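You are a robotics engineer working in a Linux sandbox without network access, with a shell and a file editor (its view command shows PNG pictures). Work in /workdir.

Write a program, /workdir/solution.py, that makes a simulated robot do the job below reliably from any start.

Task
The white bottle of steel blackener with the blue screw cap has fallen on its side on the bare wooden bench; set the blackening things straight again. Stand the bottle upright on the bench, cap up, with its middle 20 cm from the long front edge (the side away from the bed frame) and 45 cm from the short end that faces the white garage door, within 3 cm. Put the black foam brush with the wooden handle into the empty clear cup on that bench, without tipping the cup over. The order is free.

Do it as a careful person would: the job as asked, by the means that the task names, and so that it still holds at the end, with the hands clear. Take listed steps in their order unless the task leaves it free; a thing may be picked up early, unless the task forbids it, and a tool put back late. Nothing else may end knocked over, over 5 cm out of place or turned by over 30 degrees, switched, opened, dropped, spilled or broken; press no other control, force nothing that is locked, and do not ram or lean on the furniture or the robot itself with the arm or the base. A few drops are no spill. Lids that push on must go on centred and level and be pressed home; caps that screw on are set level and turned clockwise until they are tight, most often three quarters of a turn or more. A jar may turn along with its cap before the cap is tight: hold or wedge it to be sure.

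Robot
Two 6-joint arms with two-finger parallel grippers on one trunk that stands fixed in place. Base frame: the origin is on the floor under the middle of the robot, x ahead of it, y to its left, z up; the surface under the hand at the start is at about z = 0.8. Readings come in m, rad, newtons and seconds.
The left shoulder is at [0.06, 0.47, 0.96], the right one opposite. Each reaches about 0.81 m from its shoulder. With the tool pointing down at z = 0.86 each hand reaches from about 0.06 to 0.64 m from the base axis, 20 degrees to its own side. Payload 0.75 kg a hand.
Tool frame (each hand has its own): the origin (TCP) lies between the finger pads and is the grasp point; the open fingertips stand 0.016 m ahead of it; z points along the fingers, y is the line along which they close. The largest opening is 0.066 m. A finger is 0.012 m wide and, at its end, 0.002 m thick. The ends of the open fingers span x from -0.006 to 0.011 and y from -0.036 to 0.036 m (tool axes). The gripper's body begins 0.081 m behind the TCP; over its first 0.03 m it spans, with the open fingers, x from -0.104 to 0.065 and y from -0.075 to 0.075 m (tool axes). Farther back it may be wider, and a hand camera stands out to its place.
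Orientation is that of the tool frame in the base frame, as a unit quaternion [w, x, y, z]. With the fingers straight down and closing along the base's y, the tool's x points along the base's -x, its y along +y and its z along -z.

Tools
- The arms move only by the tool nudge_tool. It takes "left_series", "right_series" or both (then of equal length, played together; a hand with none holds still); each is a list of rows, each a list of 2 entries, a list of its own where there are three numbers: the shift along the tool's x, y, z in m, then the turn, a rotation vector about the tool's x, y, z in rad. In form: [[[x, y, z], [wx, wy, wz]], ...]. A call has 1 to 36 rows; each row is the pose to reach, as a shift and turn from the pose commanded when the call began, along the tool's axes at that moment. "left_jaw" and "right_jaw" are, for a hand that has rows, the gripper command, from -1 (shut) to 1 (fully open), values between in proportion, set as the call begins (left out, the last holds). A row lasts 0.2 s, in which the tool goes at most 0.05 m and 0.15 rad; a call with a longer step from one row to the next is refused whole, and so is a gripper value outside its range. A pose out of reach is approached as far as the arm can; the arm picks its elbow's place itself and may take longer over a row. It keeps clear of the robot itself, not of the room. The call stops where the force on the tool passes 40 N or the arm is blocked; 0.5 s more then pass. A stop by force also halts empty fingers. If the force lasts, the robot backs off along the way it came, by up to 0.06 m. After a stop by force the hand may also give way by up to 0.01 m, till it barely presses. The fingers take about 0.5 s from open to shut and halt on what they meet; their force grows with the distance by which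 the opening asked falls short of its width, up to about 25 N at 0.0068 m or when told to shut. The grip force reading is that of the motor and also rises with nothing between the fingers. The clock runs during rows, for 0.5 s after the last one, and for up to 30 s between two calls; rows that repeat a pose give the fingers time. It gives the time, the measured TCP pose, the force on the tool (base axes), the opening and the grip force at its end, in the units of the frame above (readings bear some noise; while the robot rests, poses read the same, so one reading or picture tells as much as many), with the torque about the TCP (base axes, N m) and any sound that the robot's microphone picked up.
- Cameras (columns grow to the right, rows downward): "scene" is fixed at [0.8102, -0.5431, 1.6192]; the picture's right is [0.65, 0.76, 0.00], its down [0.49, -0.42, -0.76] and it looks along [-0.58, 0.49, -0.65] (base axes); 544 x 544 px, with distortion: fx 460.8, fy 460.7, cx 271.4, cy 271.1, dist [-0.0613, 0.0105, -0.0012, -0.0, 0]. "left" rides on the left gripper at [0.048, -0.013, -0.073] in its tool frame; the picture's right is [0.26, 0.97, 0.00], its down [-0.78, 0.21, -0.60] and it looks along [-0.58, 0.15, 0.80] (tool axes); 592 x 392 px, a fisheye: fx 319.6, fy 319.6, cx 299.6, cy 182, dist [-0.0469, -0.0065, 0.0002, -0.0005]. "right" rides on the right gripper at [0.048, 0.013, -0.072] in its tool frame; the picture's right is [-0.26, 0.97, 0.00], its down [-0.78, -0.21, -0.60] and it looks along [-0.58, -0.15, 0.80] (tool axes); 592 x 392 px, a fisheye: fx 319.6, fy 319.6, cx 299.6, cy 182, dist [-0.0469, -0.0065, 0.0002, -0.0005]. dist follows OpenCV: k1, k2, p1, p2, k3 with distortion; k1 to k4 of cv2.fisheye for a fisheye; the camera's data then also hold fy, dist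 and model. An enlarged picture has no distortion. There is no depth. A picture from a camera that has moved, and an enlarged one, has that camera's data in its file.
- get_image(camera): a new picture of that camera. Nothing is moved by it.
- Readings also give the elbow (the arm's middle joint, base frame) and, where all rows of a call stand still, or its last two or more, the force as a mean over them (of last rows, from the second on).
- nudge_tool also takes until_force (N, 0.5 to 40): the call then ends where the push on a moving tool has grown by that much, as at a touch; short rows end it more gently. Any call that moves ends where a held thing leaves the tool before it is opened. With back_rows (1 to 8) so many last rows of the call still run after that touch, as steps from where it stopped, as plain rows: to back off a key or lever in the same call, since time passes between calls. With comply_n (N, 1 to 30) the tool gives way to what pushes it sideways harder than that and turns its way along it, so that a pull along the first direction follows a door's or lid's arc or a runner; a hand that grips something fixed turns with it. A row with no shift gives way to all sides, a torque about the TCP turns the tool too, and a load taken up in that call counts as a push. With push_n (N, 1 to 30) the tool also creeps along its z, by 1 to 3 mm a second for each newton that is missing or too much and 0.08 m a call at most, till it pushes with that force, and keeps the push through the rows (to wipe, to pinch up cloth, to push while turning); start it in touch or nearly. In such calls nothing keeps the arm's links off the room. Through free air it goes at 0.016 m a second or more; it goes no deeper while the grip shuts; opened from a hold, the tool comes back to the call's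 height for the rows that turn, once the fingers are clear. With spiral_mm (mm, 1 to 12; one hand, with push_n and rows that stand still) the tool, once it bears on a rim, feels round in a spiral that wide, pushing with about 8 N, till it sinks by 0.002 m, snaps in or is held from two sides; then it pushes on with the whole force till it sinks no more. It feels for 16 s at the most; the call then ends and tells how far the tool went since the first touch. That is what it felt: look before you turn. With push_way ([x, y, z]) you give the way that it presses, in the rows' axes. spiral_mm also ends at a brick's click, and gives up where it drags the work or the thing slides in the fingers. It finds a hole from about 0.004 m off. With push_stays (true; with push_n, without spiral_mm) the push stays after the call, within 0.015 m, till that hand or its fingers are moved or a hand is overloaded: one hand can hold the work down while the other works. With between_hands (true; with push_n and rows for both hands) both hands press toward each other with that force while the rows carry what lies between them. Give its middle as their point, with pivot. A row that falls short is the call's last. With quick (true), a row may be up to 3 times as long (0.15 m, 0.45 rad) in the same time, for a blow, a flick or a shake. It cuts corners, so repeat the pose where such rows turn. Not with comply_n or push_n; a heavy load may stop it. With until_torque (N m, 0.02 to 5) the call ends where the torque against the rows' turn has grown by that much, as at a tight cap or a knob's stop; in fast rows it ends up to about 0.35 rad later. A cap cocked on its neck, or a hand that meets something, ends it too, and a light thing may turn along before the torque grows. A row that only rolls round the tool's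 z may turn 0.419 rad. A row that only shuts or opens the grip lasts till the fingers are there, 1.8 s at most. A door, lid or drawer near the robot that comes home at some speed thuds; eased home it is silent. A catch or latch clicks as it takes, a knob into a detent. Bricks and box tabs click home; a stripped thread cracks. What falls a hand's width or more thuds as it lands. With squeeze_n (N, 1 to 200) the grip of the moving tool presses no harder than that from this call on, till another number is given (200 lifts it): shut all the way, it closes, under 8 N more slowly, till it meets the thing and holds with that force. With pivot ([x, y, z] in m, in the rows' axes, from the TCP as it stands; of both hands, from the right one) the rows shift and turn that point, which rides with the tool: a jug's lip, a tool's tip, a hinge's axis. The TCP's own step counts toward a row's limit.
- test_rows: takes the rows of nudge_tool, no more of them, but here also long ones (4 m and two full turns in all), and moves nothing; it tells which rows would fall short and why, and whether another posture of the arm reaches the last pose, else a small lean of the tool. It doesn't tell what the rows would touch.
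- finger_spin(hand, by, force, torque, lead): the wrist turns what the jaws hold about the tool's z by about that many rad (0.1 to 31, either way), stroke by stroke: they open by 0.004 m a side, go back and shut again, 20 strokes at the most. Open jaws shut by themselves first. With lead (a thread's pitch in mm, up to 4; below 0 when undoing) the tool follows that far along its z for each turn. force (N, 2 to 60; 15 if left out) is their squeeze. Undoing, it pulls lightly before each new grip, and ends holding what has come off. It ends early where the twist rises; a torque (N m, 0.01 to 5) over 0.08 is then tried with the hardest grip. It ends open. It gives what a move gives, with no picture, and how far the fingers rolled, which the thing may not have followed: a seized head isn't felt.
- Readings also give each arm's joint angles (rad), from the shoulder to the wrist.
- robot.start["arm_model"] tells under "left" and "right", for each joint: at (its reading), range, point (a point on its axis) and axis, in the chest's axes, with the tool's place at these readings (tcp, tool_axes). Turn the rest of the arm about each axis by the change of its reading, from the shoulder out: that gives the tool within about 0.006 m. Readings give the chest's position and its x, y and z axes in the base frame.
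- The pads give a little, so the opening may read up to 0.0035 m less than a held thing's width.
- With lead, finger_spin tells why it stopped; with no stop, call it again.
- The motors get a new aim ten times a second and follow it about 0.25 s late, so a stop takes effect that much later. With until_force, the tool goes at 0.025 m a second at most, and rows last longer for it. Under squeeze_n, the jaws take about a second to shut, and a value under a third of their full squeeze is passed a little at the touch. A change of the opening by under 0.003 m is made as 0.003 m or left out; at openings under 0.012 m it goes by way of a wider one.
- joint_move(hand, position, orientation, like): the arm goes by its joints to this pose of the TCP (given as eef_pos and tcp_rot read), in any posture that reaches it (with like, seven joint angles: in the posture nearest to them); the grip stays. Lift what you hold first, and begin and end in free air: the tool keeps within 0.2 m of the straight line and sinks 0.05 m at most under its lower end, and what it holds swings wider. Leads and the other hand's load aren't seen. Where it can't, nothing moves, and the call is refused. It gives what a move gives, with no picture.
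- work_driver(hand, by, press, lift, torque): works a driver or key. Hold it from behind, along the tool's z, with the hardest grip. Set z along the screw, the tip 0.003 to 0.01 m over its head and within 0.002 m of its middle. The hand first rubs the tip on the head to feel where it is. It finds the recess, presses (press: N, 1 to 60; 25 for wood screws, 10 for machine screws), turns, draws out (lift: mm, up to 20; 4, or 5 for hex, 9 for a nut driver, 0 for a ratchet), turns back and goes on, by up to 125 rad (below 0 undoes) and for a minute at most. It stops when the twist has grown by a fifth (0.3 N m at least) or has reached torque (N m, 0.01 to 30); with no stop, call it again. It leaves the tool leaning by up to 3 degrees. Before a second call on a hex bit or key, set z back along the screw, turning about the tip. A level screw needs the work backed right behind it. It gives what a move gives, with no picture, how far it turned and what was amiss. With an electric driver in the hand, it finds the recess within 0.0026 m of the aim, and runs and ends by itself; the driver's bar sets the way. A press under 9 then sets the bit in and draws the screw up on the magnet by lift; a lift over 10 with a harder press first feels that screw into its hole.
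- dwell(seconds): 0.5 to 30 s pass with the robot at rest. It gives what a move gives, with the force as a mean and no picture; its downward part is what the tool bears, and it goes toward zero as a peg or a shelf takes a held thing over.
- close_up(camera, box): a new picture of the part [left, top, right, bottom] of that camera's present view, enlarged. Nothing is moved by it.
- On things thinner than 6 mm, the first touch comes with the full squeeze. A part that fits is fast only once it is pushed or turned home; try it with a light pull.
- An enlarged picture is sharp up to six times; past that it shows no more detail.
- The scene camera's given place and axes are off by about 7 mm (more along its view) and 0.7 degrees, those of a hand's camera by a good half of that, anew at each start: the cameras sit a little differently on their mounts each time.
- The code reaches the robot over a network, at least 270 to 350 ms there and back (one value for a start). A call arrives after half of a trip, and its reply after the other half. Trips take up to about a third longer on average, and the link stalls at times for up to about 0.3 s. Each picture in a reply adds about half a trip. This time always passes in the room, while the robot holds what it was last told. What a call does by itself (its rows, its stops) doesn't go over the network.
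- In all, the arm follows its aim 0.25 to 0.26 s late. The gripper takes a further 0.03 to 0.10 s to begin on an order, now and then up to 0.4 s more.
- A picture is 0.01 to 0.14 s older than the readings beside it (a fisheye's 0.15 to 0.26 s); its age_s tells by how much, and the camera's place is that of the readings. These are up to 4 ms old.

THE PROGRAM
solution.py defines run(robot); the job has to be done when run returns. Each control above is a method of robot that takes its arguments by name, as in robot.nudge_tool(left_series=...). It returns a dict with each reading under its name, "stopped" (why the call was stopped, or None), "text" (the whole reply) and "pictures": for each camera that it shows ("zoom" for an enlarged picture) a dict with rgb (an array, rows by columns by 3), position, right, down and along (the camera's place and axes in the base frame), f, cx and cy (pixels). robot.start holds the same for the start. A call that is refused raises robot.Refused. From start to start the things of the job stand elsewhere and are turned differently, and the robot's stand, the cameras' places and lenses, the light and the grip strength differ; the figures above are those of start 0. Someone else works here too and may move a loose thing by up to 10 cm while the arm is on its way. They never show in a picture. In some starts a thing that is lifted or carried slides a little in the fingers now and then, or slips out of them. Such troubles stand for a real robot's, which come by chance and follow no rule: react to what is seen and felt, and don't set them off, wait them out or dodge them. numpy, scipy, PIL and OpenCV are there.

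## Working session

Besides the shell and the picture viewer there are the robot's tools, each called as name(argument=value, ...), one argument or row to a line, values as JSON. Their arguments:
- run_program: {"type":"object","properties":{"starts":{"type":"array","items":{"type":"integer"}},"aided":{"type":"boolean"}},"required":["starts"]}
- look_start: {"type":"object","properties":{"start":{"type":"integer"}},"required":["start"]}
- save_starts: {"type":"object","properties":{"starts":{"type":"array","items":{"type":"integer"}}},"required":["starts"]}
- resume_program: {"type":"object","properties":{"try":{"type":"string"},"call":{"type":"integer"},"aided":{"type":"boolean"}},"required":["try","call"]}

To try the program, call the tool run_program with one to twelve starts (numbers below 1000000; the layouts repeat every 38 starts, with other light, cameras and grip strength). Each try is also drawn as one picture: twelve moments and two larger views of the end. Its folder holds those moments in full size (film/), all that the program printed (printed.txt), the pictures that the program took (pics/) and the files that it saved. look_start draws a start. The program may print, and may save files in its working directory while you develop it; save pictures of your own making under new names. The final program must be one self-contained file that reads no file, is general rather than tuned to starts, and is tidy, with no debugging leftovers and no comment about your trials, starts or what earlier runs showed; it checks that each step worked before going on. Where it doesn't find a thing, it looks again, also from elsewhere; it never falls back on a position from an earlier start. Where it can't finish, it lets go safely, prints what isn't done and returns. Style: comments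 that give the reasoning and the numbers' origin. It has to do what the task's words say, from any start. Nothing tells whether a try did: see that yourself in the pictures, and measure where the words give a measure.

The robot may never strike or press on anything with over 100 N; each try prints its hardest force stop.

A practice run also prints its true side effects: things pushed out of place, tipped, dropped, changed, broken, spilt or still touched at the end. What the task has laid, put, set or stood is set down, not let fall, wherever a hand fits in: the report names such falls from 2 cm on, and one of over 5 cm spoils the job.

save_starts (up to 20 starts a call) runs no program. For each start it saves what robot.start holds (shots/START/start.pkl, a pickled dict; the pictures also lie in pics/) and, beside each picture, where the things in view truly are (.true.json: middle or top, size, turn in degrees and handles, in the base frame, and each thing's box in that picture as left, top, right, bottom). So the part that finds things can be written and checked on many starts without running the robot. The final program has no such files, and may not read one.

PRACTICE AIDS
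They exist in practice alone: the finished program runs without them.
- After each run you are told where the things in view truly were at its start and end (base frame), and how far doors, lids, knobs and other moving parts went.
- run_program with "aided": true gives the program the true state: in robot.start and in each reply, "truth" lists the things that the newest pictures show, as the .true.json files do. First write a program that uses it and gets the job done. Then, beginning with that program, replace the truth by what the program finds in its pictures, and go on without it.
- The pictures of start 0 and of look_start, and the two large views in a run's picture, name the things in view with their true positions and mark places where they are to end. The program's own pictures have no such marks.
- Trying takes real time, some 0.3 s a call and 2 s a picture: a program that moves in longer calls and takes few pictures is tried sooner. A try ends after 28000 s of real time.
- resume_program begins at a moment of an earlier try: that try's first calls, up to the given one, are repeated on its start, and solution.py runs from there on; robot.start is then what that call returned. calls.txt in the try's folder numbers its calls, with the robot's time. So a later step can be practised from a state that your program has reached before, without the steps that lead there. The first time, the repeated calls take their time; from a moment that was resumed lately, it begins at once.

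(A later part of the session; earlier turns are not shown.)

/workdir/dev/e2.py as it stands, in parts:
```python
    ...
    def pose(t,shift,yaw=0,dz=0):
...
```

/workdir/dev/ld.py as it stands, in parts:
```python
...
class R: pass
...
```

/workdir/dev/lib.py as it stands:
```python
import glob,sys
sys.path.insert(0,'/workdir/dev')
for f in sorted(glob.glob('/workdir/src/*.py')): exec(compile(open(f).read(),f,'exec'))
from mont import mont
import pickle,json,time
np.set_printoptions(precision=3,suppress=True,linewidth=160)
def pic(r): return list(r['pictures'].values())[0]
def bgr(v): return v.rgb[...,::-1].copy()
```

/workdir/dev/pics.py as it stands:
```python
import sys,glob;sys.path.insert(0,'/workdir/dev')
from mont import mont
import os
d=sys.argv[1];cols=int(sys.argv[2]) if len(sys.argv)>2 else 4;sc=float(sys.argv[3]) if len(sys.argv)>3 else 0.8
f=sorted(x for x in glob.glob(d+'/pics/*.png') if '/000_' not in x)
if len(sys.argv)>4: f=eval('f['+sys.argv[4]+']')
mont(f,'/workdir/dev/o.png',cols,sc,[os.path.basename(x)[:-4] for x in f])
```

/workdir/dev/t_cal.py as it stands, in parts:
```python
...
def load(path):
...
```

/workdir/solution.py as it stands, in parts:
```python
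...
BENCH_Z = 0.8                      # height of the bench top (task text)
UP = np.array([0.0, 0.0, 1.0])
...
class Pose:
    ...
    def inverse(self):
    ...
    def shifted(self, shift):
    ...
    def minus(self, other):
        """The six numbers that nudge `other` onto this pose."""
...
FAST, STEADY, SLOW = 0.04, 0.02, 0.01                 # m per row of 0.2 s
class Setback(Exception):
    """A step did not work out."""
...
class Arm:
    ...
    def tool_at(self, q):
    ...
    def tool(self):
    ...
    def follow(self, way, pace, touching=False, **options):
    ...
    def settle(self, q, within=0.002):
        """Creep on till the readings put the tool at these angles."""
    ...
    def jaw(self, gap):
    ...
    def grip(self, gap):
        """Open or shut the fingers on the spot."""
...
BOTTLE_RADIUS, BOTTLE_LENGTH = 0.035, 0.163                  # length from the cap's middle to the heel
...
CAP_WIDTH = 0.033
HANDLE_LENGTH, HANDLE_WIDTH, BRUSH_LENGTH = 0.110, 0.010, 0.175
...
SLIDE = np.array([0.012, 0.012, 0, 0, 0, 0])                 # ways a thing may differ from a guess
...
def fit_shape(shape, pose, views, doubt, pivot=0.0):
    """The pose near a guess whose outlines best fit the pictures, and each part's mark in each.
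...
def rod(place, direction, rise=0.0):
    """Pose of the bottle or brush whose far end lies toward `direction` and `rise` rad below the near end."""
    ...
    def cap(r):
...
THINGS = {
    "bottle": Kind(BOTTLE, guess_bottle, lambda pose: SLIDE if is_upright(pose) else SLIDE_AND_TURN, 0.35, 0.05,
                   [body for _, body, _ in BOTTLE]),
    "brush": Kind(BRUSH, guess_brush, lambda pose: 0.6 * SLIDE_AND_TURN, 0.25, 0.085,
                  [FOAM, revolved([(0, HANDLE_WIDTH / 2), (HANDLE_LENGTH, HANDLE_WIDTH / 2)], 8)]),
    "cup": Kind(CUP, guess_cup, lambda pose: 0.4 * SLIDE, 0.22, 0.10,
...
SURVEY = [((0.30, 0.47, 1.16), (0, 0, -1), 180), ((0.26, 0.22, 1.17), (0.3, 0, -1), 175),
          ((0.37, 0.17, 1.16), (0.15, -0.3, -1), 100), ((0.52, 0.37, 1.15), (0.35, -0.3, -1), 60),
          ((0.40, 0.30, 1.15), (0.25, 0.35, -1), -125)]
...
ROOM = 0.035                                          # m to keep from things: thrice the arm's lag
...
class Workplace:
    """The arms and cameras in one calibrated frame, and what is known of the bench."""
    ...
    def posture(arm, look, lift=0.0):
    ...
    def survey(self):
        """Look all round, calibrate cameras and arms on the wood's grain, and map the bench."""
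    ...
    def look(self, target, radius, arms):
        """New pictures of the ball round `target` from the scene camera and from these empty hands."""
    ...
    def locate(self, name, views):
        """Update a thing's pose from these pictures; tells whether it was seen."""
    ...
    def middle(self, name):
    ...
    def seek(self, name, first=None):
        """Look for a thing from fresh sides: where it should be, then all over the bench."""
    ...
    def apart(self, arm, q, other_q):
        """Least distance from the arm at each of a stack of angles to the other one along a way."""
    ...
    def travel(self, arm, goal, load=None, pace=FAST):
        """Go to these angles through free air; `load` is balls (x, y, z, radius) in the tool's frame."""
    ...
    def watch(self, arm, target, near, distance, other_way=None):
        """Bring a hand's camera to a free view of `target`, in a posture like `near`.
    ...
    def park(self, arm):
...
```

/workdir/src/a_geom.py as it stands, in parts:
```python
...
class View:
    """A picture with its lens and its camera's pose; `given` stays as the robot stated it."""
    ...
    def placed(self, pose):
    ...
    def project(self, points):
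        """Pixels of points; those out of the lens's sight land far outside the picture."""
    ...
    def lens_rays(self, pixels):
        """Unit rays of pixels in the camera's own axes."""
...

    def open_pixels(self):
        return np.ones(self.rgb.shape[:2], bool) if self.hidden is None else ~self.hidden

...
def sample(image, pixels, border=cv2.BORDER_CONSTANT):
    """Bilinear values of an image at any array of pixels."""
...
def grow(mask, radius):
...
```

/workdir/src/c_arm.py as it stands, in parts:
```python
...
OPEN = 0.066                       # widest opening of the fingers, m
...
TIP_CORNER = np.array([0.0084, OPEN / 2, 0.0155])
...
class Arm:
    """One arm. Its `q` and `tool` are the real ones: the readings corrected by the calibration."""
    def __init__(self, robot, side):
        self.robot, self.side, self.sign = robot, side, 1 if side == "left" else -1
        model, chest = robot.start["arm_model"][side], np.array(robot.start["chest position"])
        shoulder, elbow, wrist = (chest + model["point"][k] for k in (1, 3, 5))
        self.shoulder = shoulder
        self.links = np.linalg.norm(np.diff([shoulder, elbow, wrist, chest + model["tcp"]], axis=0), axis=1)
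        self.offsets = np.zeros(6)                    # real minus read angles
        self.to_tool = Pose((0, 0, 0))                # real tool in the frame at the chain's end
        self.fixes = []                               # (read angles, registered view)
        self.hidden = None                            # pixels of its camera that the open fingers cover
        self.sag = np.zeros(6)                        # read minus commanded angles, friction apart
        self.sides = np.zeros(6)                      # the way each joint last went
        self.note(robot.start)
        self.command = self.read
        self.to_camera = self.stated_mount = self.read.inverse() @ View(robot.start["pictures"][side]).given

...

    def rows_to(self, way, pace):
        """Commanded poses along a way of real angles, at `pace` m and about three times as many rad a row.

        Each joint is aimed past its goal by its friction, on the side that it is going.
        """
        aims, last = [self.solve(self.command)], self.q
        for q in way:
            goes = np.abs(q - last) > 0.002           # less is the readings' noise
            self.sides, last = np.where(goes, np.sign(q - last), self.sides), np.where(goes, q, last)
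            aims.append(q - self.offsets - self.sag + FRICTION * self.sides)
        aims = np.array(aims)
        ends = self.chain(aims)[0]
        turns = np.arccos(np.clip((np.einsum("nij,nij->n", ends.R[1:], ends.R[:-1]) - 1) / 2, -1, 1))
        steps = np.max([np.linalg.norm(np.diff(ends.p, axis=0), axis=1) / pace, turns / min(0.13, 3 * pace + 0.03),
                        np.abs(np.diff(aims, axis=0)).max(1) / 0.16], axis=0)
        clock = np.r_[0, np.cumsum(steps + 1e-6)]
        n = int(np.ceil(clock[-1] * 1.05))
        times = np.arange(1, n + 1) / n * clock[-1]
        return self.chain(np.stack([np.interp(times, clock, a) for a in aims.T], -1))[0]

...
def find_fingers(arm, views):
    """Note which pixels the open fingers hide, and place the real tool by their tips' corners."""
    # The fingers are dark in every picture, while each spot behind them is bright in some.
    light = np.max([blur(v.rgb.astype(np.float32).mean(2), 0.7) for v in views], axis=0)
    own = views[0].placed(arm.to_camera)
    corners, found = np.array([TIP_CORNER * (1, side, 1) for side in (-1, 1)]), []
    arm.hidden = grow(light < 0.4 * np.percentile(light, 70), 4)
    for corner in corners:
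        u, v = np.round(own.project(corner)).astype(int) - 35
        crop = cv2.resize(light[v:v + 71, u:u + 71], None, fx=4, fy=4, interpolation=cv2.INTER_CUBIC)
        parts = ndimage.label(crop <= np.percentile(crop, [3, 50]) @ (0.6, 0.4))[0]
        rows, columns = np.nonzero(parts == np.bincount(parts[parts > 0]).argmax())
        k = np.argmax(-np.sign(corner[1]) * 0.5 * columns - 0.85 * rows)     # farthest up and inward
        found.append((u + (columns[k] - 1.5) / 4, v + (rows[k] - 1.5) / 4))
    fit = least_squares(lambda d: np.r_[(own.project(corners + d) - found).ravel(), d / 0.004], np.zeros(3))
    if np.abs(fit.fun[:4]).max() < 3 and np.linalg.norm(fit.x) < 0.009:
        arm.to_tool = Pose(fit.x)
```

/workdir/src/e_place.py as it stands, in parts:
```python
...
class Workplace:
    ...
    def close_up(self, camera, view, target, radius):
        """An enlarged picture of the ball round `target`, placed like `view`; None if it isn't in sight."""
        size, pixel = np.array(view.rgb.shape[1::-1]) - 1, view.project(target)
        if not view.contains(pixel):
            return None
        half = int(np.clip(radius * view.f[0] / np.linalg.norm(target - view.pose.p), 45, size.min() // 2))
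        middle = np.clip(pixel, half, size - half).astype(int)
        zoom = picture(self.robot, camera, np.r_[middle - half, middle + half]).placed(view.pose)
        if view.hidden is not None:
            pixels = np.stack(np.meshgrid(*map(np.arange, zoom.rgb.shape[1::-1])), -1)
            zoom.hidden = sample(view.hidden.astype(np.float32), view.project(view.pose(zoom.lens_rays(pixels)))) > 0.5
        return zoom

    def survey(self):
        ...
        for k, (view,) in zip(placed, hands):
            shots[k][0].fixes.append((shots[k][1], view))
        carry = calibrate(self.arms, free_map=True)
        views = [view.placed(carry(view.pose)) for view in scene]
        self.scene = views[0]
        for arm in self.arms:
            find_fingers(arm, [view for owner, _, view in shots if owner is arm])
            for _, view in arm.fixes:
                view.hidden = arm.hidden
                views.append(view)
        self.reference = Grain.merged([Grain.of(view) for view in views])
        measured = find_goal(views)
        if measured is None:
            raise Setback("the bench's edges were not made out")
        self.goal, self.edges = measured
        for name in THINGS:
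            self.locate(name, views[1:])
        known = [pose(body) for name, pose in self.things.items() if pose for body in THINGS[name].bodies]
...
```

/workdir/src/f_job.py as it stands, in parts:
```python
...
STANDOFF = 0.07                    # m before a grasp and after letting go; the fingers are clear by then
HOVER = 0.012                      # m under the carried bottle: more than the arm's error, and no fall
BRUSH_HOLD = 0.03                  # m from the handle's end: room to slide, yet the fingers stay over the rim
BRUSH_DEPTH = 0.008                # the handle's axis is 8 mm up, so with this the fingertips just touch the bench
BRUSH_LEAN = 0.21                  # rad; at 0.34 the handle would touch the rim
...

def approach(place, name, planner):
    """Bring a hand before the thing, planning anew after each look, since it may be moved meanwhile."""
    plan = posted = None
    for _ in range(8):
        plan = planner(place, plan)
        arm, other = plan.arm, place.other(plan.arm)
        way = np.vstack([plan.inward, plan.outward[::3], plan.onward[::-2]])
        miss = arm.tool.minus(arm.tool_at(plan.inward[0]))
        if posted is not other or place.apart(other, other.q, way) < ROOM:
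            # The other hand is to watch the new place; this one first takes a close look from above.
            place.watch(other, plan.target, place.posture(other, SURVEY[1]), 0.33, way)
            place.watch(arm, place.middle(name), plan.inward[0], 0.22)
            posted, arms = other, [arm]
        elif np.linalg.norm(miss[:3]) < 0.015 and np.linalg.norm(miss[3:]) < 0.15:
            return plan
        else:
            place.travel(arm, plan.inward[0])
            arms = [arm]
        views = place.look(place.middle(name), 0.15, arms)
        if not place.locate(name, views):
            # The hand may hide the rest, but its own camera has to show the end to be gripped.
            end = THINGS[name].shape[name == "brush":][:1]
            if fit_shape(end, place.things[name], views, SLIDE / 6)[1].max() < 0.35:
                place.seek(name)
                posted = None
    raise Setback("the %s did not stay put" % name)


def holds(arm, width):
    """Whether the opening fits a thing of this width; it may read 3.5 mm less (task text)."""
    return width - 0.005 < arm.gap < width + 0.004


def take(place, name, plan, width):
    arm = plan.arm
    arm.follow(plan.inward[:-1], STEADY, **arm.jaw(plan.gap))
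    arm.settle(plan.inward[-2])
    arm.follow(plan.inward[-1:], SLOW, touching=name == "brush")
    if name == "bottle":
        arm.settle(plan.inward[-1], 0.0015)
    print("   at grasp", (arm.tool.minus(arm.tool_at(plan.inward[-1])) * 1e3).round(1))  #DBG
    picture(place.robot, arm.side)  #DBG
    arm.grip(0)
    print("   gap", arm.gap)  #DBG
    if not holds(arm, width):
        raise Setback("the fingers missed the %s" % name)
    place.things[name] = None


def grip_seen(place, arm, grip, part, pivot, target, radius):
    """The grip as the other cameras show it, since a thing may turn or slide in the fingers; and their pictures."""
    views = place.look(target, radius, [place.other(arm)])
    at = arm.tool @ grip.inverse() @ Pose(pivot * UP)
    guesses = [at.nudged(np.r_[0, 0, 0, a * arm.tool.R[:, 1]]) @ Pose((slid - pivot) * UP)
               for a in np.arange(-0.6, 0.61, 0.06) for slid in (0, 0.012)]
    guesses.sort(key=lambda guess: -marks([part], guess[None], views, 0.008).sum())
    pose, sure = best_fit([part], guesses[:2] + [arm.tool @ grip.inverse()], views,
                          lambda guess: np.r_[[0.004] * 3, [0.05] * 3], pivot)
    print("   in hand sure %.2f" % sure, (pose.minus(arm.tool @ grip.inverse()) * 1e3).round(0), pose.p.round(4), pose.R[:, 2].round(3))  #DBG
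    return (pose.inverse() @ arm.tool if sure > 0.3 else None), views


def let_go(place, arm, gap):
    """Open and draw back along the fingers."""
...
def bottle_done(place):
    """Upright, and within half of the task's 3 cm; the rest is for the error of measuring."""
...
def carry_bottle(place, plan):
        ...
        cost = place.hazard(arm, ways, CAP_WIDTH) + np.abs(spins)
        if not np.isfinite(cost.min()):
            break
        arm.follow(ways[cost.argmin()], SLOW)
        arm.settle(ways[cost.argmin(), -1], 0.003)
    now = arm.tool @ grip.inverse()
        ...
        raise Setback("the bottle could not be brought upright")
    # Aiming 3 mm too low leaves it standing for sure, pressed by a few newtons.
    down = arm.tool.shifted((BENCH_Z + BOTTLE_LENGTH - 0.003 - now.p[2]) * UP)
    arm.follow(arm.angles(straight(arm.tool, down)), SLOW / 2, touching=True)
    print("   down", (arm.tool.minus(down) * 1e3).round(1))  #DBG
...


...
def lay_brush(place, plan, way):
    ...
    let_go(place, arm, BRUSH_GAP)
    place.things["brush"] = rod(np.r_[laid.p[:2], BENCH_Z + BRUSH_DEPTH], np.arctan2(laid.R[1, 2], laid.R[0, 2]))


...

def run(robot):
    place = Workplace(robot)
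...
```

```bash
cd /workdir; ls runs/011_start0 runs/011_start0/film; cat runs/011_start0/printed.txt | tail -40; cat runs/011_start0/calls.txt | cut -c1-140 | tail -40
python - <<'E'
import pickle,numpy as np
np.set_printoptions(precision=4,suppress=True,linewidth=200)
L=pickle.load(open('runs/011_start0/log.pkl','rb'))
print(L[0][2]['truth'])
for i,(n,k,r) in enumerate(L):
    t=r.get('truth')
    if t:
        b=[x for x in t if 'brush' in x['name']]
        print(i,n,round(r.get('t',0),1),[ (x['name'],x.get('middle') or x.get('top')) for x in b])
E
```

```text
runs/011_start0:
calls.txt
film
film.png
log.pkl
pics
printed.txt
solution.py

runs/011_start0/film:
00_0s.png
01_6s.png
02_22s.png
03_45s.png
04_53s.png
05_65s.png
06_74s.png
07_86s.png
08_92s.png
09_100s.png
10_115s.png
11_118s.png
   fix left (array([-1. , -0.6, -1.4, -2. ,  2.5, -4.2]), np.int64(91), 0.4)
   bottle sure 0.76 (array([0.468, 0.25 , 0.835]), array([ 0.02, -1.  ,  0.  ]))
   plan bottle 1.80 left 45.0 True -15.0 2.5
   fix left (array([-3.4,  0.5, -2.5,  2.6,  7. ,  3. ]), np.int64(87), 0.5)
   bottle sure 0.57 (array([0.468, 0.251, 0.835]), array([ 0.02, -1.  ,  0.  ]))
   plan bottle 1.71 left 45.0 True -15.0 2.5
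   at grasp [-0.3 -0.2 -0.3  1.   2.5  6. ]
   gap 0.0311
   fix right (array([-3.4, -2.3,  1.4, 15.7,  5.7,  9.8]), np.int64(177), 0.6)
   in hand sure 0.47 [ -0.  -5.   2. 150. -45. -54.] [0.445 0.298 0.973] [ 0.028  0.148 -0.989]
   fix right (array([-1.8, -1.6,  1.1, 12.2,  4.4,  6.6]), np.int64(178), 0.6)
   in hand sure 0.58 [-0. -1.  1.  3. -4. -7.] [0.449 0.303 0.974] [ 0.002  0.003 -1.   ]
   down [ -0.1   0.1   8.2  -9.8 -11.7   2.5]
   fix left (array([ 0.5, -0.8,  0.1, -2.6,  2.2, -0.9]), np.int64(148), 0.3)
   fix right (array([-0.2, -0.2,  0.4,  4.6,  3. ,  2.1]), np.int64(185), 0.5)
   bottle sure 0.75 (array([0.449, 0.301, 0.963]), array([ 0.,  0., -1.]))
bottle done True [ 0.001 -0.003  0.163]
   plan brush 1.25 right 15.0 True (1, 17) 0.25
   fix right (array([ 0.5, -0.8, -0.6, -3.7,  0.7,  3.1]), np.int64(119), 0.3)
   brush sure 0.75 (array([ 0.302, -0.233,  0.808]), array([0.33, 0.94, 0.  ]))
   plan brush 0.64 right 15.0 True (1, 17) 0.24
   fix right (array([-0.8, -0.2, -1. ,  2. ,  4.5,  3. ]), np.int64(172), 0.3)
   brush sure 0.80 (array([ 0.302, -0.231,  0.808]), array([0.34, 0.94, 0.  ]))
   plan brush 0.64 right 15.0 True (1, 17) 0.23
   at grasp [-0.4 -2.7  3.  -5.2  3.9 -6.1]
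   gap 0.0
Traceback (most recent call last):
  File "solution.py", line 1599, in run
    try:_run(R)
        ~~~~^^^
  File "solution.py", line 1573, in run
    take(place, "brush", plan, HANDLE_WIDTH)
    ~~~~^^^^^^^^^^^^^^^^^^^^^^^^^^^^^^^^^^^^
  File "solution.py", line 1440, in take
    raise Setback("the fingers missed the %s" % name)
<run_path>.Setback: the fingers missed the brush
17 22.2 s get_image
18 22.7 s get_image
19 45.0 s nudge_tool
20 53.0 s nudge_tool
21 53.4 s close_up
22 53.9 s get_image
23 59.3 s nudge_tool
24 59.7 s close_up
25 60.2 s get_image
26 63.1 s nudge_tool
27 64.6 s nudge_tool
28 64.9 s get_image
29 67.2 s nudge_tool
30 73.6 s nudge_tool
31 74.0 s close_up
32 74.5 s get_image
33 75.8 s close_up
34 78.0 s nudge_tool
35 79.3 s nudge_tool
36 79.6 s close_up
37 80.1 s get_image
38 81.6 s close_up
39 84.2 s nudge_tool
40 86.0 s nudge_tool
41 88.0 s nudge_tool
42 88.4 s close_up
43 88.9 s get_image
44 90.1 s get_image
45 91.6 s close_up
46 99.7 s nudge_tool
47 104.0 s nudge_tool
48 104.3 s close_up
49 104.8 s get_image
50 109.3 s nudge_tool
51 109.7 s close_up
52 110.2 s get_image
53 113.7 s nudge_tool
54 115.1 s nudge_tool
55 115.5 s get_image
56 117.5 s nudge_tool
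[{'name': 'blackener bottle', 'centre': [0.473, 0.167, 0.835], 'size': [0.072, 0.072, 0.168], 'yaw': 1.0, 'tilt': 90, 'foot_top_z': [0.792, 0.879]}, {'name': 'bare bench top', 'top': [0.655, 0.085, 0.8], 'size': [1.29, 0.76], 'yaw': -90.0}, {'name': 'foam brush', 'centre': [0.331, -0.151, 0.808], 'size': [0.175, 0.05, 0.016], 'yaw': 70.0, 'tilt': 0, 'foot_top_z': [0.8, 0.816]}, {'name': 'mixing cup', 'centre': [0.465, -0.217, 0.862], 'size': [0.101, 0.098, 0.124], 'yaw': 89.0, 'tilt': 0, 'foot_top_z': [0.8, 0.924]}, {'name': 'bottle cap', 'centre': [0.473, 0.246, 0.835], 'size': [0.033, 0.033, 0.016], 'yaw': 1.0, 'tilt': 90, 'foot_top_z': [0.815, 0.855]}, {'name': 'hammer-in insert', 'centre': [0.58, -0.45, 0.819], 'size': [0.051, 0.051, 0.039], 'yaw': -83.0, 'tilt': 0, 'foot_top_z': [0.8, 0.839]}, {'name': 'hammer-in insert', 'centre': [0.57, -0.37, 0.819], 'size': [0.051, 0.051, 0.039], 'yaw': -102.0, 'tilt': 0, 'foot_top_z': [0.8, 0.839]}]
0 start 0.0 [('foam brush', None)]
1 nudge_tool 1.1 [('foam brush', None)]
2 close_up 0 [('foam brush', None)]
3 close_up 0 [('foam brush', None)]
4 close_up 0 [('foam brush', None)]
5 get_image 0 [('foam brush', None)]
6 get_image 0 [('foam brush', None)]
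7 nudge_tool 6.4 [('foam brush', None)]
8 get_image 0 [('foam brush', None)]
9 get_image 0 [('foam brush', None)]
10 nudge_tool 10.7 [('foam brush', None)]
11 get_image 0 [('foam brush', None)]
12 get_image 0 [('foam brush', None)]
13 nudge_tool 14.6 [('foam brush', None)]
14 get_image 0 [('foam brush', None)]
15 get_image 0 [('foam brush', None)]
16 nudge_tool 21.9 [('foam brush', None)]
17 get_image 0 [('foam brush', None)]
18 get_image 0 [('foam brush', None)]
19 nudge_tool 45.0 [('foam brush', None)]
20 nudge_tool 53.0 [('foam brush', None)]
21 close_up 0 [('foam brush', None)]
22 get_image 0 [('foam brush', None)]
23 nudge_tool 59.3 [('foam brush', None)]
24 close_up 0 [('foam brush', None)]
25 get_image 0 [('foam brush', None)]
26 nudge_tool 63.1 [('foam brush', None)]
27 nudge_tool 64.6 [('foam brush', None)]
28 get_image 0 [('foam brush', None)]
29 nudge_tool 67.2 [('foam brush', None)]
30 nudge_tool 73.6 [('foam brush', None)]
31 close_up 0 [('foam brush', None)]
32 get_image 0 [('foam brush', None)]
33 close_up 0 [('foam brush', None)]
34 nudge_tool 78.0 [('foam brush', None)]
35 nudge_tool 79.3 [('foam brush', None)]
36 close_up 0 [('foam brush', None)]
37 get_image 0 [('foam brush', None)]
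38 close_up 0 [('foam brush', None)]
39 nudge_tool 84.2 [('foam brush', None)]
40 nudge_tool 86.0 [('foam brush', None)]
41 nudge_tool 88.0 [('foam brush', None)]
42 close_up 0 [('foam brush', None)]
43 get_image 0 [('foam brush', None)]
44 get_image 0 [('foam brush', None)]
45 close_up 0 [('foam brush', None)]
46 nudge_tool 99.7 [('foam brush', None)]
47 nudge_tool 104.0 [('foam brush', None)]
48 close_up 0 [('foam brush', None)]
49 get_image 0 [('foam brush', None)]
50 nudge_tool 109.3 [('foam brush', None)]
51 close_up 0 [('foam brush', None)]
52 get_image 0 [('foam brush', None)]
53 nudge_tool 113.7 [('foam brush', None)]
54 nudge_tool 115.1 [('foam brush', None)]
55 get_image 0 [('foam brush', None)]
56 nudge_tool 117.5 [('foam brush', None)]
```

```bash
cd /workdir; python - <<'E'
import pickle,numpy as np
np.set_printoptions(precision=4,suppress=True,linewidth=200)
L=pickle.load(open('runs/011_start0/log.pkl','rb'))
for i,(n,k,r) in enumerate(L):
    t=r.get('truth')
    if t and i>38:
        print(i,n,round(r.get('t',0),1),[ (x['name'][:6],x['centre'],x['yaw']) for x in t if x['name'] in('foam brush','mixing cup')], r.get('right_eef_pos'), r.get('right_contact_force'))
print(L[-1][2]['text'])
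E
python dev/pics.py runs/011_start0 3 0.8 '-6:'
```

```text
39 nudge_tool 84.2 [('foam b', [0.331, -0.151, 0.808], 70.0), ('mixing', [0.465, -0.217, 0.862], 89.0)] [0.1917, 0.0607, 1.1916] [-0.7, -2.9, -0.8]
40 nudge_tool 86.0 [('foam b', [0.331, -0.151, 0.808], 70.0), ('mixing', [0.465, -0.217, 0.862], 89.0)] [0.1917, 0.0608, 1.1915] [-0.3, -2.2, -0.3]
41 nudge_tool 88.0 [('foam b', [0.331, -0.151, 0.808], 70.0), ('mixing', [0.465, -0.217, 0.862], 89.0)] [0.1917, 0.0609, 1.1914] [-0.6, -2.1, -0.8]
42 close_up 0 [('foam b', [0.331, -0.151, 0.808], 70.0), ('mixing', [0.465, -0.217, 0.862], 89.0)] None None
43 get_image 0 [('foam b', [0.331, -0.151, 0.808], 70.0), ('mixing', [0.465, -0.217, 0.862], 89.0)] None None
44 get_image 0 [('foam b', [0.331, -0.151, 0.808], 70.0), ('mixing', [0.465, -0.217, 0.862], 89.0)] None None
45 close_up 0 [('foam b', [0.331, -0.151, 0.808], 70.0), ('mixing', [0.465, -0.217, 0.862], 89.0)] None None
46 nudge_tool 99.7 [('foam b', [0.331, -0.151, 0.808], 70.0), ('mixing', [0.465, -0.217, 0.862], 89.0)] [0.192, 0.0611, 1.1908] [-0.3, -1.5, 0.4]
47 nudge_tool 104.0 [('foam b', [0.331, -0.151, 0.808], 70.0), ('mixing', [0.465, -0.217, 0.862], 89.0)] [0.3072, -0.2092, 0.9335] [10.2, 11.0, 0.6]
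48 close_up 0 [('foam b', [0.331, -0.151, 0.808], 70.0), ('mixing', [0.465, -0.217, 0.862], 89.0)] None None
49 get_image 0 [('foam b', [0.331, -0.151, 0.808], 70.0), ('mixing', [0.465, -0.217, 0.862], 89.0)] None None
50 nudge_tool 109.3 [('foam b', [0.331, -0.151, 0.808], 70.0), ('mixing', [0.465, -0.217, 0.862], 89.0)] [0.3077, -0.228, 0.8831] [2.2, 2.9, 7.1]
51 close_up 0 [('foam b', [0.331, -0.151, 0.808], 70.0), ('mixing', [0.465, -0.217, 0.862], 89.0)] None None
52 get_image 0 [('foam b', [0.331, -0.151, 0.808], 70.0), ('mixing', [0.465, -0.217, 0.862], 89.0)] None None
53 nudge_tool 113.7 [('foam b', [0.355, -0.098, 0.808], 70.0), ('mixing', [0.465, -0.217, 0.862], 89.0)] [0.3114, -0.2152, 0.831] [3.4, 1.6, 6.7]
54 nudge_tool 115.1 [('foam b', [0.355, -0.098, 0.808], 70.0), ('mixing', [0.465, -0.217, 0.862], 89.0)] [0.3122, -0.2128, 0.8164] [-15.9, -18.2, 21.0]
55 get_image 0 [('foam b', [0.355, -0.098, 0.808], 70.0), ('mixing', [0.465, -0.217, 0.862], 89.0)] None None
56 nudge_tool 117.5 [('foam b', [0.355, -0.098, 0.808], 70.0), ('mixing', [0.465, -0.217, 0.862], 89.0)] [0.3158, -0.2117, 0.8163] [-10.6, -14.6, 15.0]
t: 117.5
left_eef_pos: [0.4245, 0.0461, 1.1657]
left_tcp_rot: [-0.24, -0.461, 0.739, -0.43]
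left_contact_force: [7.1, -5.6, 0.8]
left_mean force: [6.75, -4.97, 0.33]
left_wrist_torque: [0.14, 0.02, -0.1]
left_finger_gap: 0.0661
left_gripper_force: 0.1
left_joint angles: [0.618, 0.276, 0.0, 1.175, 0.866, 1.087, 1.559]
left_elbow: [0.173, 0.39, 1.232]
right_eef_pos: [0.3158, -0.2117, 0.8163]
right_tcp_rot: [0.087, -0.565, 0.817, 0.076]
right_contact_force: [-10.6, -14.6, 15.0]
right_mean force: [-10.73, -15.03, 16.38]
right_wrist_torque: [-0.03, -0.2, -0.12]
right_finger_gap: 0.0
right_gripper_force: 18.3
right_joint angles: [0.719, 0.237, 0.0, 2.19, 0.257, 0.538, -0.7]
right_elbow: [0.1571, -0.3851, 1.2381]
right joints allow a turn about the tool's z of: [3.665, -2.269]
chest position: [-0.0002, -0.0002, 0.96]
chest axes: [[1.0, 0.0, 0.0003], [0.0, 1.0, 0.0001], [-0.0003, -0.0001, 1.0]]
```

View /workdir/dev/o.png

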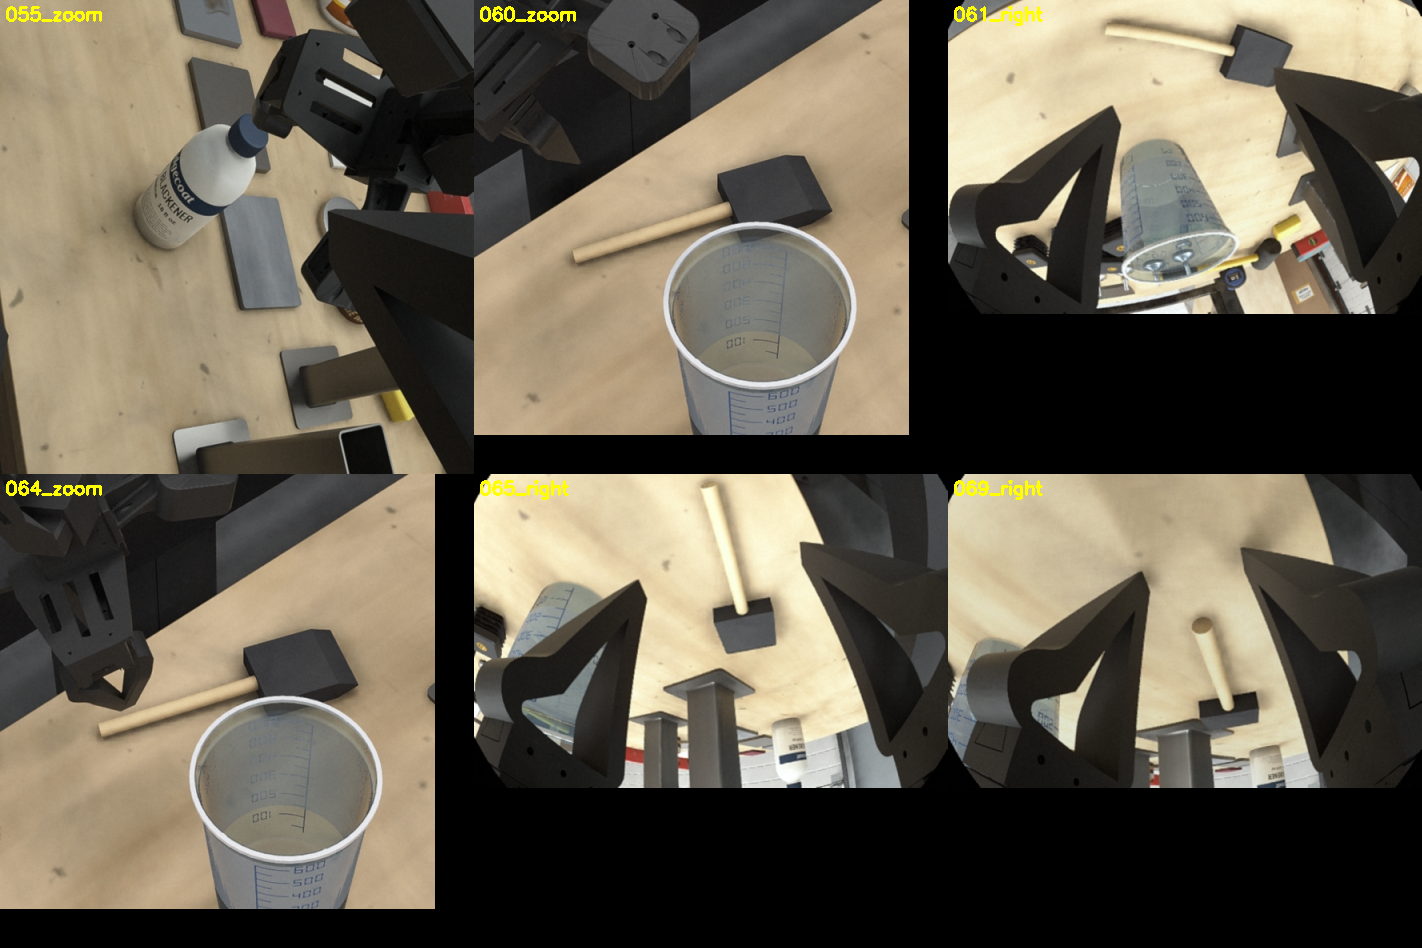

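```bash
cd /workdir; python - <<'E'
import pickle,numpy as np
np.set_printoptions(precision=4,suppress=True,linewidth=200)
L=pickle.load(open('runs/011_start0/log.pkl','rb'))
for i,(n,k,r) in enumerate(L):
    t=r.get('truth')
    if t and 25<i<43:
        print(i,n,round(r.get('t',0),1),[ (x['name'][:6],x['centre'],x['tilt'],x['foot_top_z']) for x in t if 'bottle' in x['name']], r.get('left_eef_pos'), r.get('left_contact_force'),r.get('left_finger_gap'))
E
cat dev/ld.py; cat dev/t_plan.py | head -60
```

```text
26 nudge_tool 63.1 [('blacke', [0.473, 0.167, 0.835], 90, [0.792, 0.879]), ('bottle', [0.473, 0.246, 0.835], 90, [0.815, 0.855])] [0.4682, 0.2629, 0.8429] [-12.3, 4.0, 5.4] 0.0661
27 nudge_tool 64.6 [('blacke', [0.473, 0.167, 0.835], 90, [0.792, 0.879]), ('bottle', [0.473, 0.246, 0.835], 90, [0.815, 0.855])] [0.4682, 0.2488, 0.831] [-12.3, 3.5, 5.7] 0.0661
28 get_image 0 [('blacke', [0.473, 0.167, 0.835], 90, [0.792, 0.879]), ('bottle', [0.473, 0.246, 0.835], 90, [0.815, 0.855])] None None None
29 nudge_tool 67.2 [('blacke', [0.473, 0.166, 0.835], 90, [0.792, 0.879]), ('bottle', [0.473, 0.245, 0.835], 90, [0.815, 0.855])] [0.4689, 0.2481, 0.8308] [-12.5, 3.0, 5.1] 0.0311
30 nudge_tool 73.6 [('blacke', [0.452, 0.307, 0.891], 8, [0.802, 0.98]), ('bottle', [0.451, 0.295, 0.969], 8, [0.958, 0.98])] [0.4505, 0.2892, 0.9693] [1.6, 1.2, 1.2] 0.0311
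31 close_up 0 [('blacke', [0.452, 0.307, 0.89], 8, [0.801, 0.979]), ('bottle', [0.451, 0.295, 0.969], 9, [0.958, 0.979])] None None None
32 get_image 0 [('blacke', [0.452, 0.307, 0.89], 8, [0.801, 0.979]), ('bottle', [0.45, 0.295, 0.969], 9, [0.958, 0.979])] None None None
33 close_up 0 [('blacke', [0.452, 0.307, 0.89], 8, [0.801, 0.979]), ('bottle', [0.45, 0.295, 0.968], 9, [0.958, 0.979])] None None None
34 nudge_tool 78.0 [('blacke', [0.453, 0.303, 0.885], 1, [0.8, 0.97]), ('bottle', [0.454, 0.302, 0.964], 1, [0.955, 0.972])] [0.4543, 0.2959, 0.9649] [16.2, -14.0, -2.2] 0.0311
35 nudge_tool 79.3 [('blacke', [0.453, 0.3, 0.89], 1, [0.806, 0.975]), ('bottle', [0.454, 0.301, 0.969], 1, [0.961, 0.978])] [0.4543, 0.2947, 0.9705] [17.4, -15.1, -2.4] 0.0311
36 close_up 0 [('blacke', [0.453, 0.3, 0.89], 1, [0.806, 0.975]), ('bottle', [0.454, 0.301, 0.97], 1, [0.961, 0.978])] None None None
37 get_image 0 [('blacke', [0.453, 0.3, 0.89], 1, [0.806, 0.975]), ('bottle', [0.454, 0.301, 0.97], 1, [0.961, 0.978])] None None None
38 close_up 0 [('blacke', [0.453, 0.3, 0.89], 1, [0.806, 0.975]), ('bottle', [0.454, 0.301, 0.97], 1, [0.961, 0.978])] None None None
39 nudge_tool 84.2 [('blacke', [0.454, 0.299, 0.885], 1, [0.8, 0.969]), ('bottle', [0.454, 0.301, 0.964], 1, [0.955, 0.972])] [0.4541, 0.2947, 0.9643] [5.3, -7.1, 8.1] 0.0311
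40 nudge_tool 86.0 [('blacke', [0.454, 0.298, 0.884], 0, [0.8, 0.968]), ('bottle', [0.454, 0.298, 0.963], 0, [0.955, 0.971])] [0.4545, 0.2956, 0.9621] [4.1, -4.5, 3.4] 0.0661
41 nudge_tool 88.0 [('blacke', [0.454, 0.298, 0.884], 0, [0.8, 0.968]), ('bottle', [0.454, 0.298, 0.963], 0, [0.955, 0.971])] [0.4431, 0.2585, 1.0276] [-10.5, 13.0, -6.2] 0.0661
42 close_up 0 [('blacke', [0.454, 0.298, 0.884], 0, [0.8, 0.968]), ('bottle', [0.454, 0.298, 0.963], 0, [0.955, 0.971])] None None None
exec(open('/workdir/dev/lib.py').read())
def mkview(d):
    v=View.__new__(View);v.__dict__.update(d);v.pose=Pose(*d['pose']);v.given=Pose(*d['given']);v.maps={};v.hidden=None;return v
def loadcal(d):
    c=pickle.load(open(d+'/cal.pkl','rb'))
    return [mkview(x) for x in c['scene']],{s:[mkview(x) for x in c['hand'][s]] for s in c['hand']},c['truth']
DIRS=['runs/010_start%d'%i for i in range(12)]+['runs/008_start23']
class R: pass
def loadarms(d):
    c=pickle.load(open(d+'/cal.pkl','rb'));r=R();r.start=pickle.load(open(d+'/log.pkl','rb'))[0][2]
    out={}
    for s,x in c['arms'].items():
        a=Arm(r,s);a.offsets=x['offsets'];a.to_camera=Pose(*x['cam']);a.fixes=list(zip(x['q'],[mkview(v) for v in c['hand'][s]]));out[s]=a
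    return out

def loadviews(d):
    sc,h,tr=loadcal(d);A=loadarms(d);views=list(sc[1:])
    for a in A.values():
        vs=[v for q,v in a.fixes];find_fingers(a,vs)
        for v in vs:v.hidden=a.hidden
        views+=vs
    return views,A,tr,sc
def draw(v,shape,pose,im=None,col=(0,0,255),k=1):
    im=bgr(v) if im is None else im
    eye=pose.inverse()(v.pose.p)
    for c,b,w in shape:
        P=edge_probes(b,eye,0)[0] if w is None else b
        for u in v.project(pose(P)):cv2.circle(im,tuple(np.round(u*k).astype(int)),1,col,-1)
    return im
exec(open('/workdir/dev/ld.py').read())
import glob
def fake(n):
    s=pickle.load(open(f'/workdir/shots/{n}/start.pkl','rb'));r=R();r.start=s
    T=json.load(open(glob.glob(f'/workdir/shots/{n}/pics/*scene.true.json')[0]));T=T if isinstance(T,list) else T.get('things',T)
    d={t['name']:t for t in T};B=np.array(d['blackener bottle']['centre'])
    P=Workplace(r);h=pickle.load(open('/workdir/runs/010_start8/hull.pkl','rb'))
    sh=np.round((B[:2]-(0.473,0.167))/0.01).astype(int);P.field=distance_field(np.roll(h['H'],sh,(0,1)))
    P.goal=np.r_[B[:2]+(-0.016,0.13),0.8];P.edges=Pose(P.goal+(-0.2,0.45,0))
    P.things['bottle']=rod(B+(0,0.079,0),-np.pi/2)
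    b=d['foam brush'];a=np.radians(b['yaw']);P.things['brush']=rod(np.array(b['centre'])-0.0875*heading(a),a)
    P.things['cup']=Pose(np.r_[d['mixing cup']['centre'][:2],0.8])
    return P
if __name__=='__main__':
  for n in range(38):
    P=fake(n);t=time.time();print(n,end='')
    import io,contextlib;f=io.StringIO()
    with contextlib.redirect_stdout(f):
      for pl in(plan_bottle,plan_brush):
        try:pl(P,None)
        except Setback as e:print(e)
        P.things['bottle']=standing(P.goal)
    print(f.getvalue().replace('\n',' '),'t%.1f'%(time.time()-t))
```

```bash
cd /workdir; python - <<'E'
import re
p='src/c_arm.py';s=open(p).read()
s=s.replace('''        self.hidden = None                            # pixels of its camera that the open fingers cover
''','''        self.fingers = None                           # pixels of its camera that the open fingers cover
''')
s=s.replace('''    def rows_to(self, way, pace):''','''    def hidden_in(self, view):
        """Pixels of the hand's camera that the fingers cover at their present opening."""
        own = view.placed(self.to_camera)
        rays = own.lens_rays(view.pixels()) @ own.pose.R.T
        # The fingers' faces toward the camera lie about in one plane, and slide along it.
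        points = own.pose.p + rays * (TIP_CORNER[0] - own.pose.p[0]) / np.minimum(rays[..., :1], -1e-3)
        points[..., 1] += np.sign(points[..., 1]) * (OPEN - self.gap) / 2
        return self.fingers | (sample(self.fingers.astype(np.float32), own.project(points)) > 0.5)

    def rows_to(self, way, pace):''')
s=s.replace("arm.hidden = grow(","arm.fingers = grow(")
open(p,'w').write(s)

p='src/a_geom.py';s=open(p).read()
s=s.replace('''    def open_pixels(self):''','''    def pixels(self):
        return np.stack(np.meshgrid(*map(np.arange, self.rgb.shape[1::-1])), -1)

    def open_pixels(self):''')
open(p,'w').write(s)

p='src/e_place.py';s=open(p).read()
s=s.replace('''            pixels = np.stack(np.meshgrid(*map(np.arange, zoom.rgb.shape[1::-1])), -1)
            zoom.hidden = sample(view.hidden.astype(np.float32), view.project(view.pose(zoom.lens_rays(pixels)))) > 0.5
''','''            pixels = view.project(view.pose(zoom.lens_rays(zoom.pixels())))
            zoom.hidden = sample(view.hidden.astype(np.float32), pixels) > 0.5
''')
s=s.replace('''                view.hidden = arm.hidden
''','''                view.hidden = arm.fingers
''')
s=s.replace('''            view.hidden = arm.hidden
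''','''            view.hidden = arm.hidden_in(view)
''')
open(p,'w').write(s)
p='dev/ld.py';s=open(p).read();s=s.replace('a.hidden','a.fingers');open(p,'w').write(s)
E
cat dev/lib.py; grep -n "hidden" src/*.py | head -30
cat > dev/t_hid.py <<'E'
exec(open('/workdir/dev/ld.py').read())
L=pickle.load(open('runs/011_start0/log.pkl','rb'))
r=R();r.start=L[0][2];a=Arm(r,'right')
vs=[View(x[2]['pictures']['right']) for x in L[:19] if x[0]=='get_image' and x[1]['camera']=='right']
find_fingers(a,vs)
v=View(L[55][2]['pictures']['right']);a.gap=L[54][2]['right_finger_gap'];print(a.gap)
h=a.hidden_in(v);im=bgr(v);im[h]=im[h]//2+np.array([0,0,100],np.uint8);cv2.imwrite('dev/o.png',cv2.resize(im,None,fx=1.5,fy=1.5))
E
python dev/t_hid.py
```

```text
import glob,sys
sys.path.insert(0,'/workdir/dev')
for f in sorted(glob.glob('/workdir/src/*.py')): exec(compile(open(f).read(),f,'exec'))
from mont import mont
import pickle,json,time
np.set_printoptions(precision=3,suppress=True,linewidth=160)
def pic(r): return list(r['pictures'].values())[0]
def bgr(v): return v.rgb[...,::-1].copy()
src/a_geom.py:106:        self.hidden = None             # pixels that the robot's own fingers cover
src/a_geom.py:171:        return np.ones(self.rgb.shape[:2], bool) if self.hidden is None else ~self.hidden
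src/a_geom.py:176:        if self.hidden is None:
src/a_geom.py:179:        return inside & ~self.hidden[v, u]
src/c_arm.py:102:    def hidden_in(self, view):
src/e_place.py:54:        if view.hidden is not None:
src/e_place.py:56:            zoom.hidden = sample(view.hidden.astype(np.float32), pixels) > 0.5
src/e_place.py:88:                view.hidden = arm.fingers
src/e_place.py:105:            view.hidden = arm.hidden_in(view)
0.0395
```

View /workdir/dev/o.png

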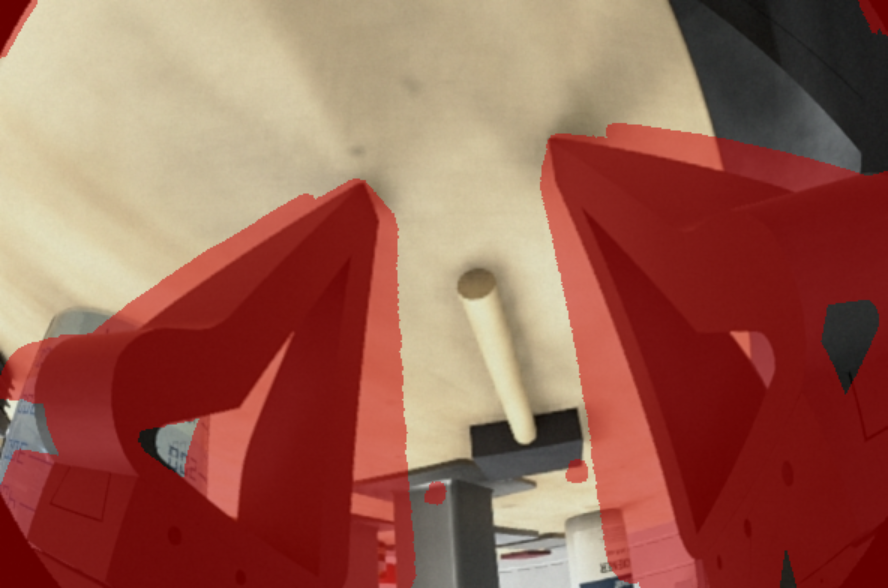

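```bash
cd /workdir; python - <<'E'
p='src/f_job.py';s=open(p).read()
s=s.replace('''HOVER = 0.012                      # m under the carried bottle: more than the arm's error, and no fall''',
'''HOVER = 0.016                      # m under the carried bottle; its weight bends the arm by about 6 mm of that''')
s=s.replace('''BRUSH_DEPTH = 0.008                # the handle's axis is 8 mm up, so with this the fingertips just touch the bench''',
'''BRUSH_DEPTH = 0.009                # m from the TCP to the handle's axis, with which the fingertips just touch the bench''')
s=s.replace('''rod(np.r_[laid.p[:2], BENCH_Z + BRUSH_DEPTH]''','''rod(np.r_[laid.p[:2], BENCH_Z + 0.008]''')
a=s.index('def approach(');b=s.index('def holds(')
s=s[:a]+'''def still_seen(place, name, arm):
    """Look at a thing from the hand that is reaching for it, and update its pose; tells whether it is there."""
    views = place.look(place.middle(name), 0.15, [arm])
    if place.locate(name, views):
        return True
    # The hand may hide the rest, but its own camera has to show the end to be gripped.
    end = THINGS[name].shape[name == "brush":][:1]
    print("   end mark", fit_shape(end, place.things[name], views, SLIDE / 6)[1].round(2))  #DBG
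    return fit_shape(end, place.things[name], views, SLIDE / 6)[1].max() > 0.35


def approach(place, name, planner):
    """Bring a hand before the thing, planning anew after each look, since it may be moved meanwhile."""
    plan = posted = None
    for _ in range(8):
        plan = planner(place, plan)
        arm, other = plan.arm, place.other(plan.arm)
        way = np.vstack([plan.inward, plan.outward[::3], plan.onward[::-2]])
        miss = arm.tool.minus(arm.tool_at(plan.inward[0]))
        if posted is not other or place.apart(other, other.q, way) < ROOM:
            # The other hand is to watch the new place; this one first takes a close look from above.
            place.watch(other, plan.target, place.posture(other, SURVEY[1]), 0.33, way)
            place.watch(arm, place.middle(name), plan.inward[0], 0.22)
            posted = other
        elif np.linalg.norm(miss[:3]) < 0.015 and np.linalg.norm(miss[3:]) < 0.15:
            return plan
        else:
            place.travel(arm, plan.inward[0])
        if not still_seen(place, name, arm):
            place.seek(name)
            posted = None
    raise Setback("the %s did not stay put" % name)


'''+s[b:]
a=s.index('def take(');b=s.index('def grip_seen(')
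s=s[:a]+'''def take(place, name, plan, width):
    """Reach in by short steps with a look after each, so as not to run into a thing that was moved; then grip."""
    arm, planned = plan.arm, place.things[name]
    arm.follow(plan.inward[:1], SLOW, **arm.jaw(plan.gap))
    for k, q in enumerate(plan.inward[1:], 2):
        on_bench = name == "brush" and k == len(plan.inward)
        arm.follow([q], SLOW, touching=on_bench)
        if not on_bench:
            arm.settle(q, 0.004 if k < len(plan.inward) - 1 else 0.002)
        # Beyond 6 mm the pads would be half off the cap.
        if not still_seen(place, name, arm) or np.linalg.norm(place.things[name].p - planned.p) > 0.006:
            raise Setback("the %s has been moved" % name)
    print("   at grasp", (arm.tool.minus(arm.tool_at(plan.inward[-1])) * 1e3).round(1))  #DBG
    arm.grip(0)
    print("   gap", arm.gap)  #DBG
    if not holds(arm, width):
        raise Setback("the fingers missed the %s" % name)
    place.things[name] = None


'''+s[b:]
s=s.replace('''    # Aiming 3 mm too low leaves it standing for sure, pressed by a few newtons.
    down = arm.tool.shifted((BENCH_Z + BOTTLE_LENGTH - 0.003 - now.p[2]) * UP)''','''    # Aiming 1 mm too low leaves it standing for sure, pressed by a few newtons.
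    down = arm.tool.shifted((BENCH_Z + BOTTLE_LENGTH - 0.001 - now.p[2]) * UP)''')
a=s.index('def run(robot)')
s=s[:a]+'''def handle(place, name):
    """One try at bringing a thing on its way; whatever happens, the hand ends empty if it safely can."""
    planner, width, carry = {"bottle": (plan_bottle, CAP_WIDTH, carry_bottle),
                             "brush": (plan_brush, HANDLE_WIDTH, carry_brush)}[name]
    plan = approach(place, name, planner)
    try:
        take(place, name, plan, width)
        carry(place, plan)
    except Setback as trouble:
        print(trouble)
        if place.things[name] is None and holds(plan.arm, width):
            raise
        where = plan.arm.tool @ plan.grip.inverse()
        let_go(place, plan.arm, plan.gap)
        if place.things[name] is None:
            place.seek(name, np.r_[where(THINGS[name].middle * UP)[:2], BENCH_Z + 0.03])
        return False
    return plan.final


def run(robot):
    place = Workplace(robot)
    place.survey()
    print("goal", place.goal)  #DBG
    for _ in range(5):
        if handle(place, "bottle"):
            break
    place.locate("bottle", place.look(place.middle("bottle"), 0.2, place.arms))
    print("bottle done", bottle_done(place), place.things["bottle"].p - place.goal)
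    for _ in range(5):
        if handle(place, "brush"):
            break
    for arm in place.arms:
        place.watch(arm, place.middle("cup"), arm.q, 0.25)
    place.locate("cup", place.look(place.middle("cup"), 0.13, place.arms))
    for arm in place.arms:
        place.park(arm)
    place.locate("cup", place.look(place.middle("cup"), 0.13, place.arms))
'''
open(p,'w').write(s)
E
cat > dev/rec.py <<'E'


# ---- development only
import pickle as _pk, traceback as _tb
_R=None;_F=open('dbg.txt','w');_print=print
def dbg_print(*a):
    _print('[%d]'%(len(_R.log)-1 if _R else 0),*a,file=_F,flush=True)
def print(*a):
    dbg_print('>>',*a);_print(*a)
class _Rec:
    def __init__(s,robot):
        s.r=robot;s.start=robot.start;s.Refused=robot.Refused;s.log=[('start',{},robot.start)];s.last={}
    def __getattr__(s,name):
        def f(**k):
            try: r=getattr(s.r,name)(**k)
            except s.Refused as e:
                print('REFUSED',name,e);raise
            s.log.append((name,k,r))
            if r.get('stopped'):dbg_print('STOP',r['stopped'])
            for t in r.get('truth') or []:
                v=(t.get('centre'),t.get('yaw'),t.get('tilt'))
                o=s.last.get(t['name'])
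                if t['name'] in('blackener bottle','foam brush','mixing cup') and (o is None or np.abs(np.array(v[0])-o[0]).max()>0.0015):
                    dbg_print('      TRUE',t['name'],*v);s.last[t['name']]=v
            return r
        return f
_run=run
def run(robot):
    global _R,_P
    _R=_Rec(robot)
    try:_run(_R)
    finally:
        for n,k,r in _R.log:
            for p in (r.get('pictures') or {}).values():
                if n=='nudge_tool':p['rgb']=None
        _pk.dump(_R.log,open('log.pkl','wb'))
        _pk.dump(_V,open('views.pkl','wb'))
_V=[];_look=Workplace.look
def _look2(self,target,radius,arms):
    vs=_look(self,target,radius,arms)
    _V.append((len(_R.log)-1,{n:(p and (p.p,p.R)) for n,p in self.things.items()},[dict(rgb=v.rgb,f=v.f,c=v.c,k=v.k,fisheye=v.fisheye,pose=(v.pose.p,v.pose.R),given=(v.given.p,v.given.R),hidden=v.hidden) for v in vs]))
    return vs
Workplace.look=_look2
E
cat > dev/build.sh <<'E'
cd /workdir; { cat src/?_*.py | sed -E '/#DBG/s/print\(/dbg_print(/'; echo 'np.set_printoptions(precision=3,suppress=True,linewidth=200)'; cat dev/rec.py; } > solution.py; python -m pyflakes solution.py 2>/dev/null || python -c "compile(open('solution.py').read(),'s','exec')"
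E
sh dev/build.sh; df -h /workdir | tail -1; du -sh runs
```

```text
/dev/vda        252G  2.1G   80G   3% /
622M	runs
```

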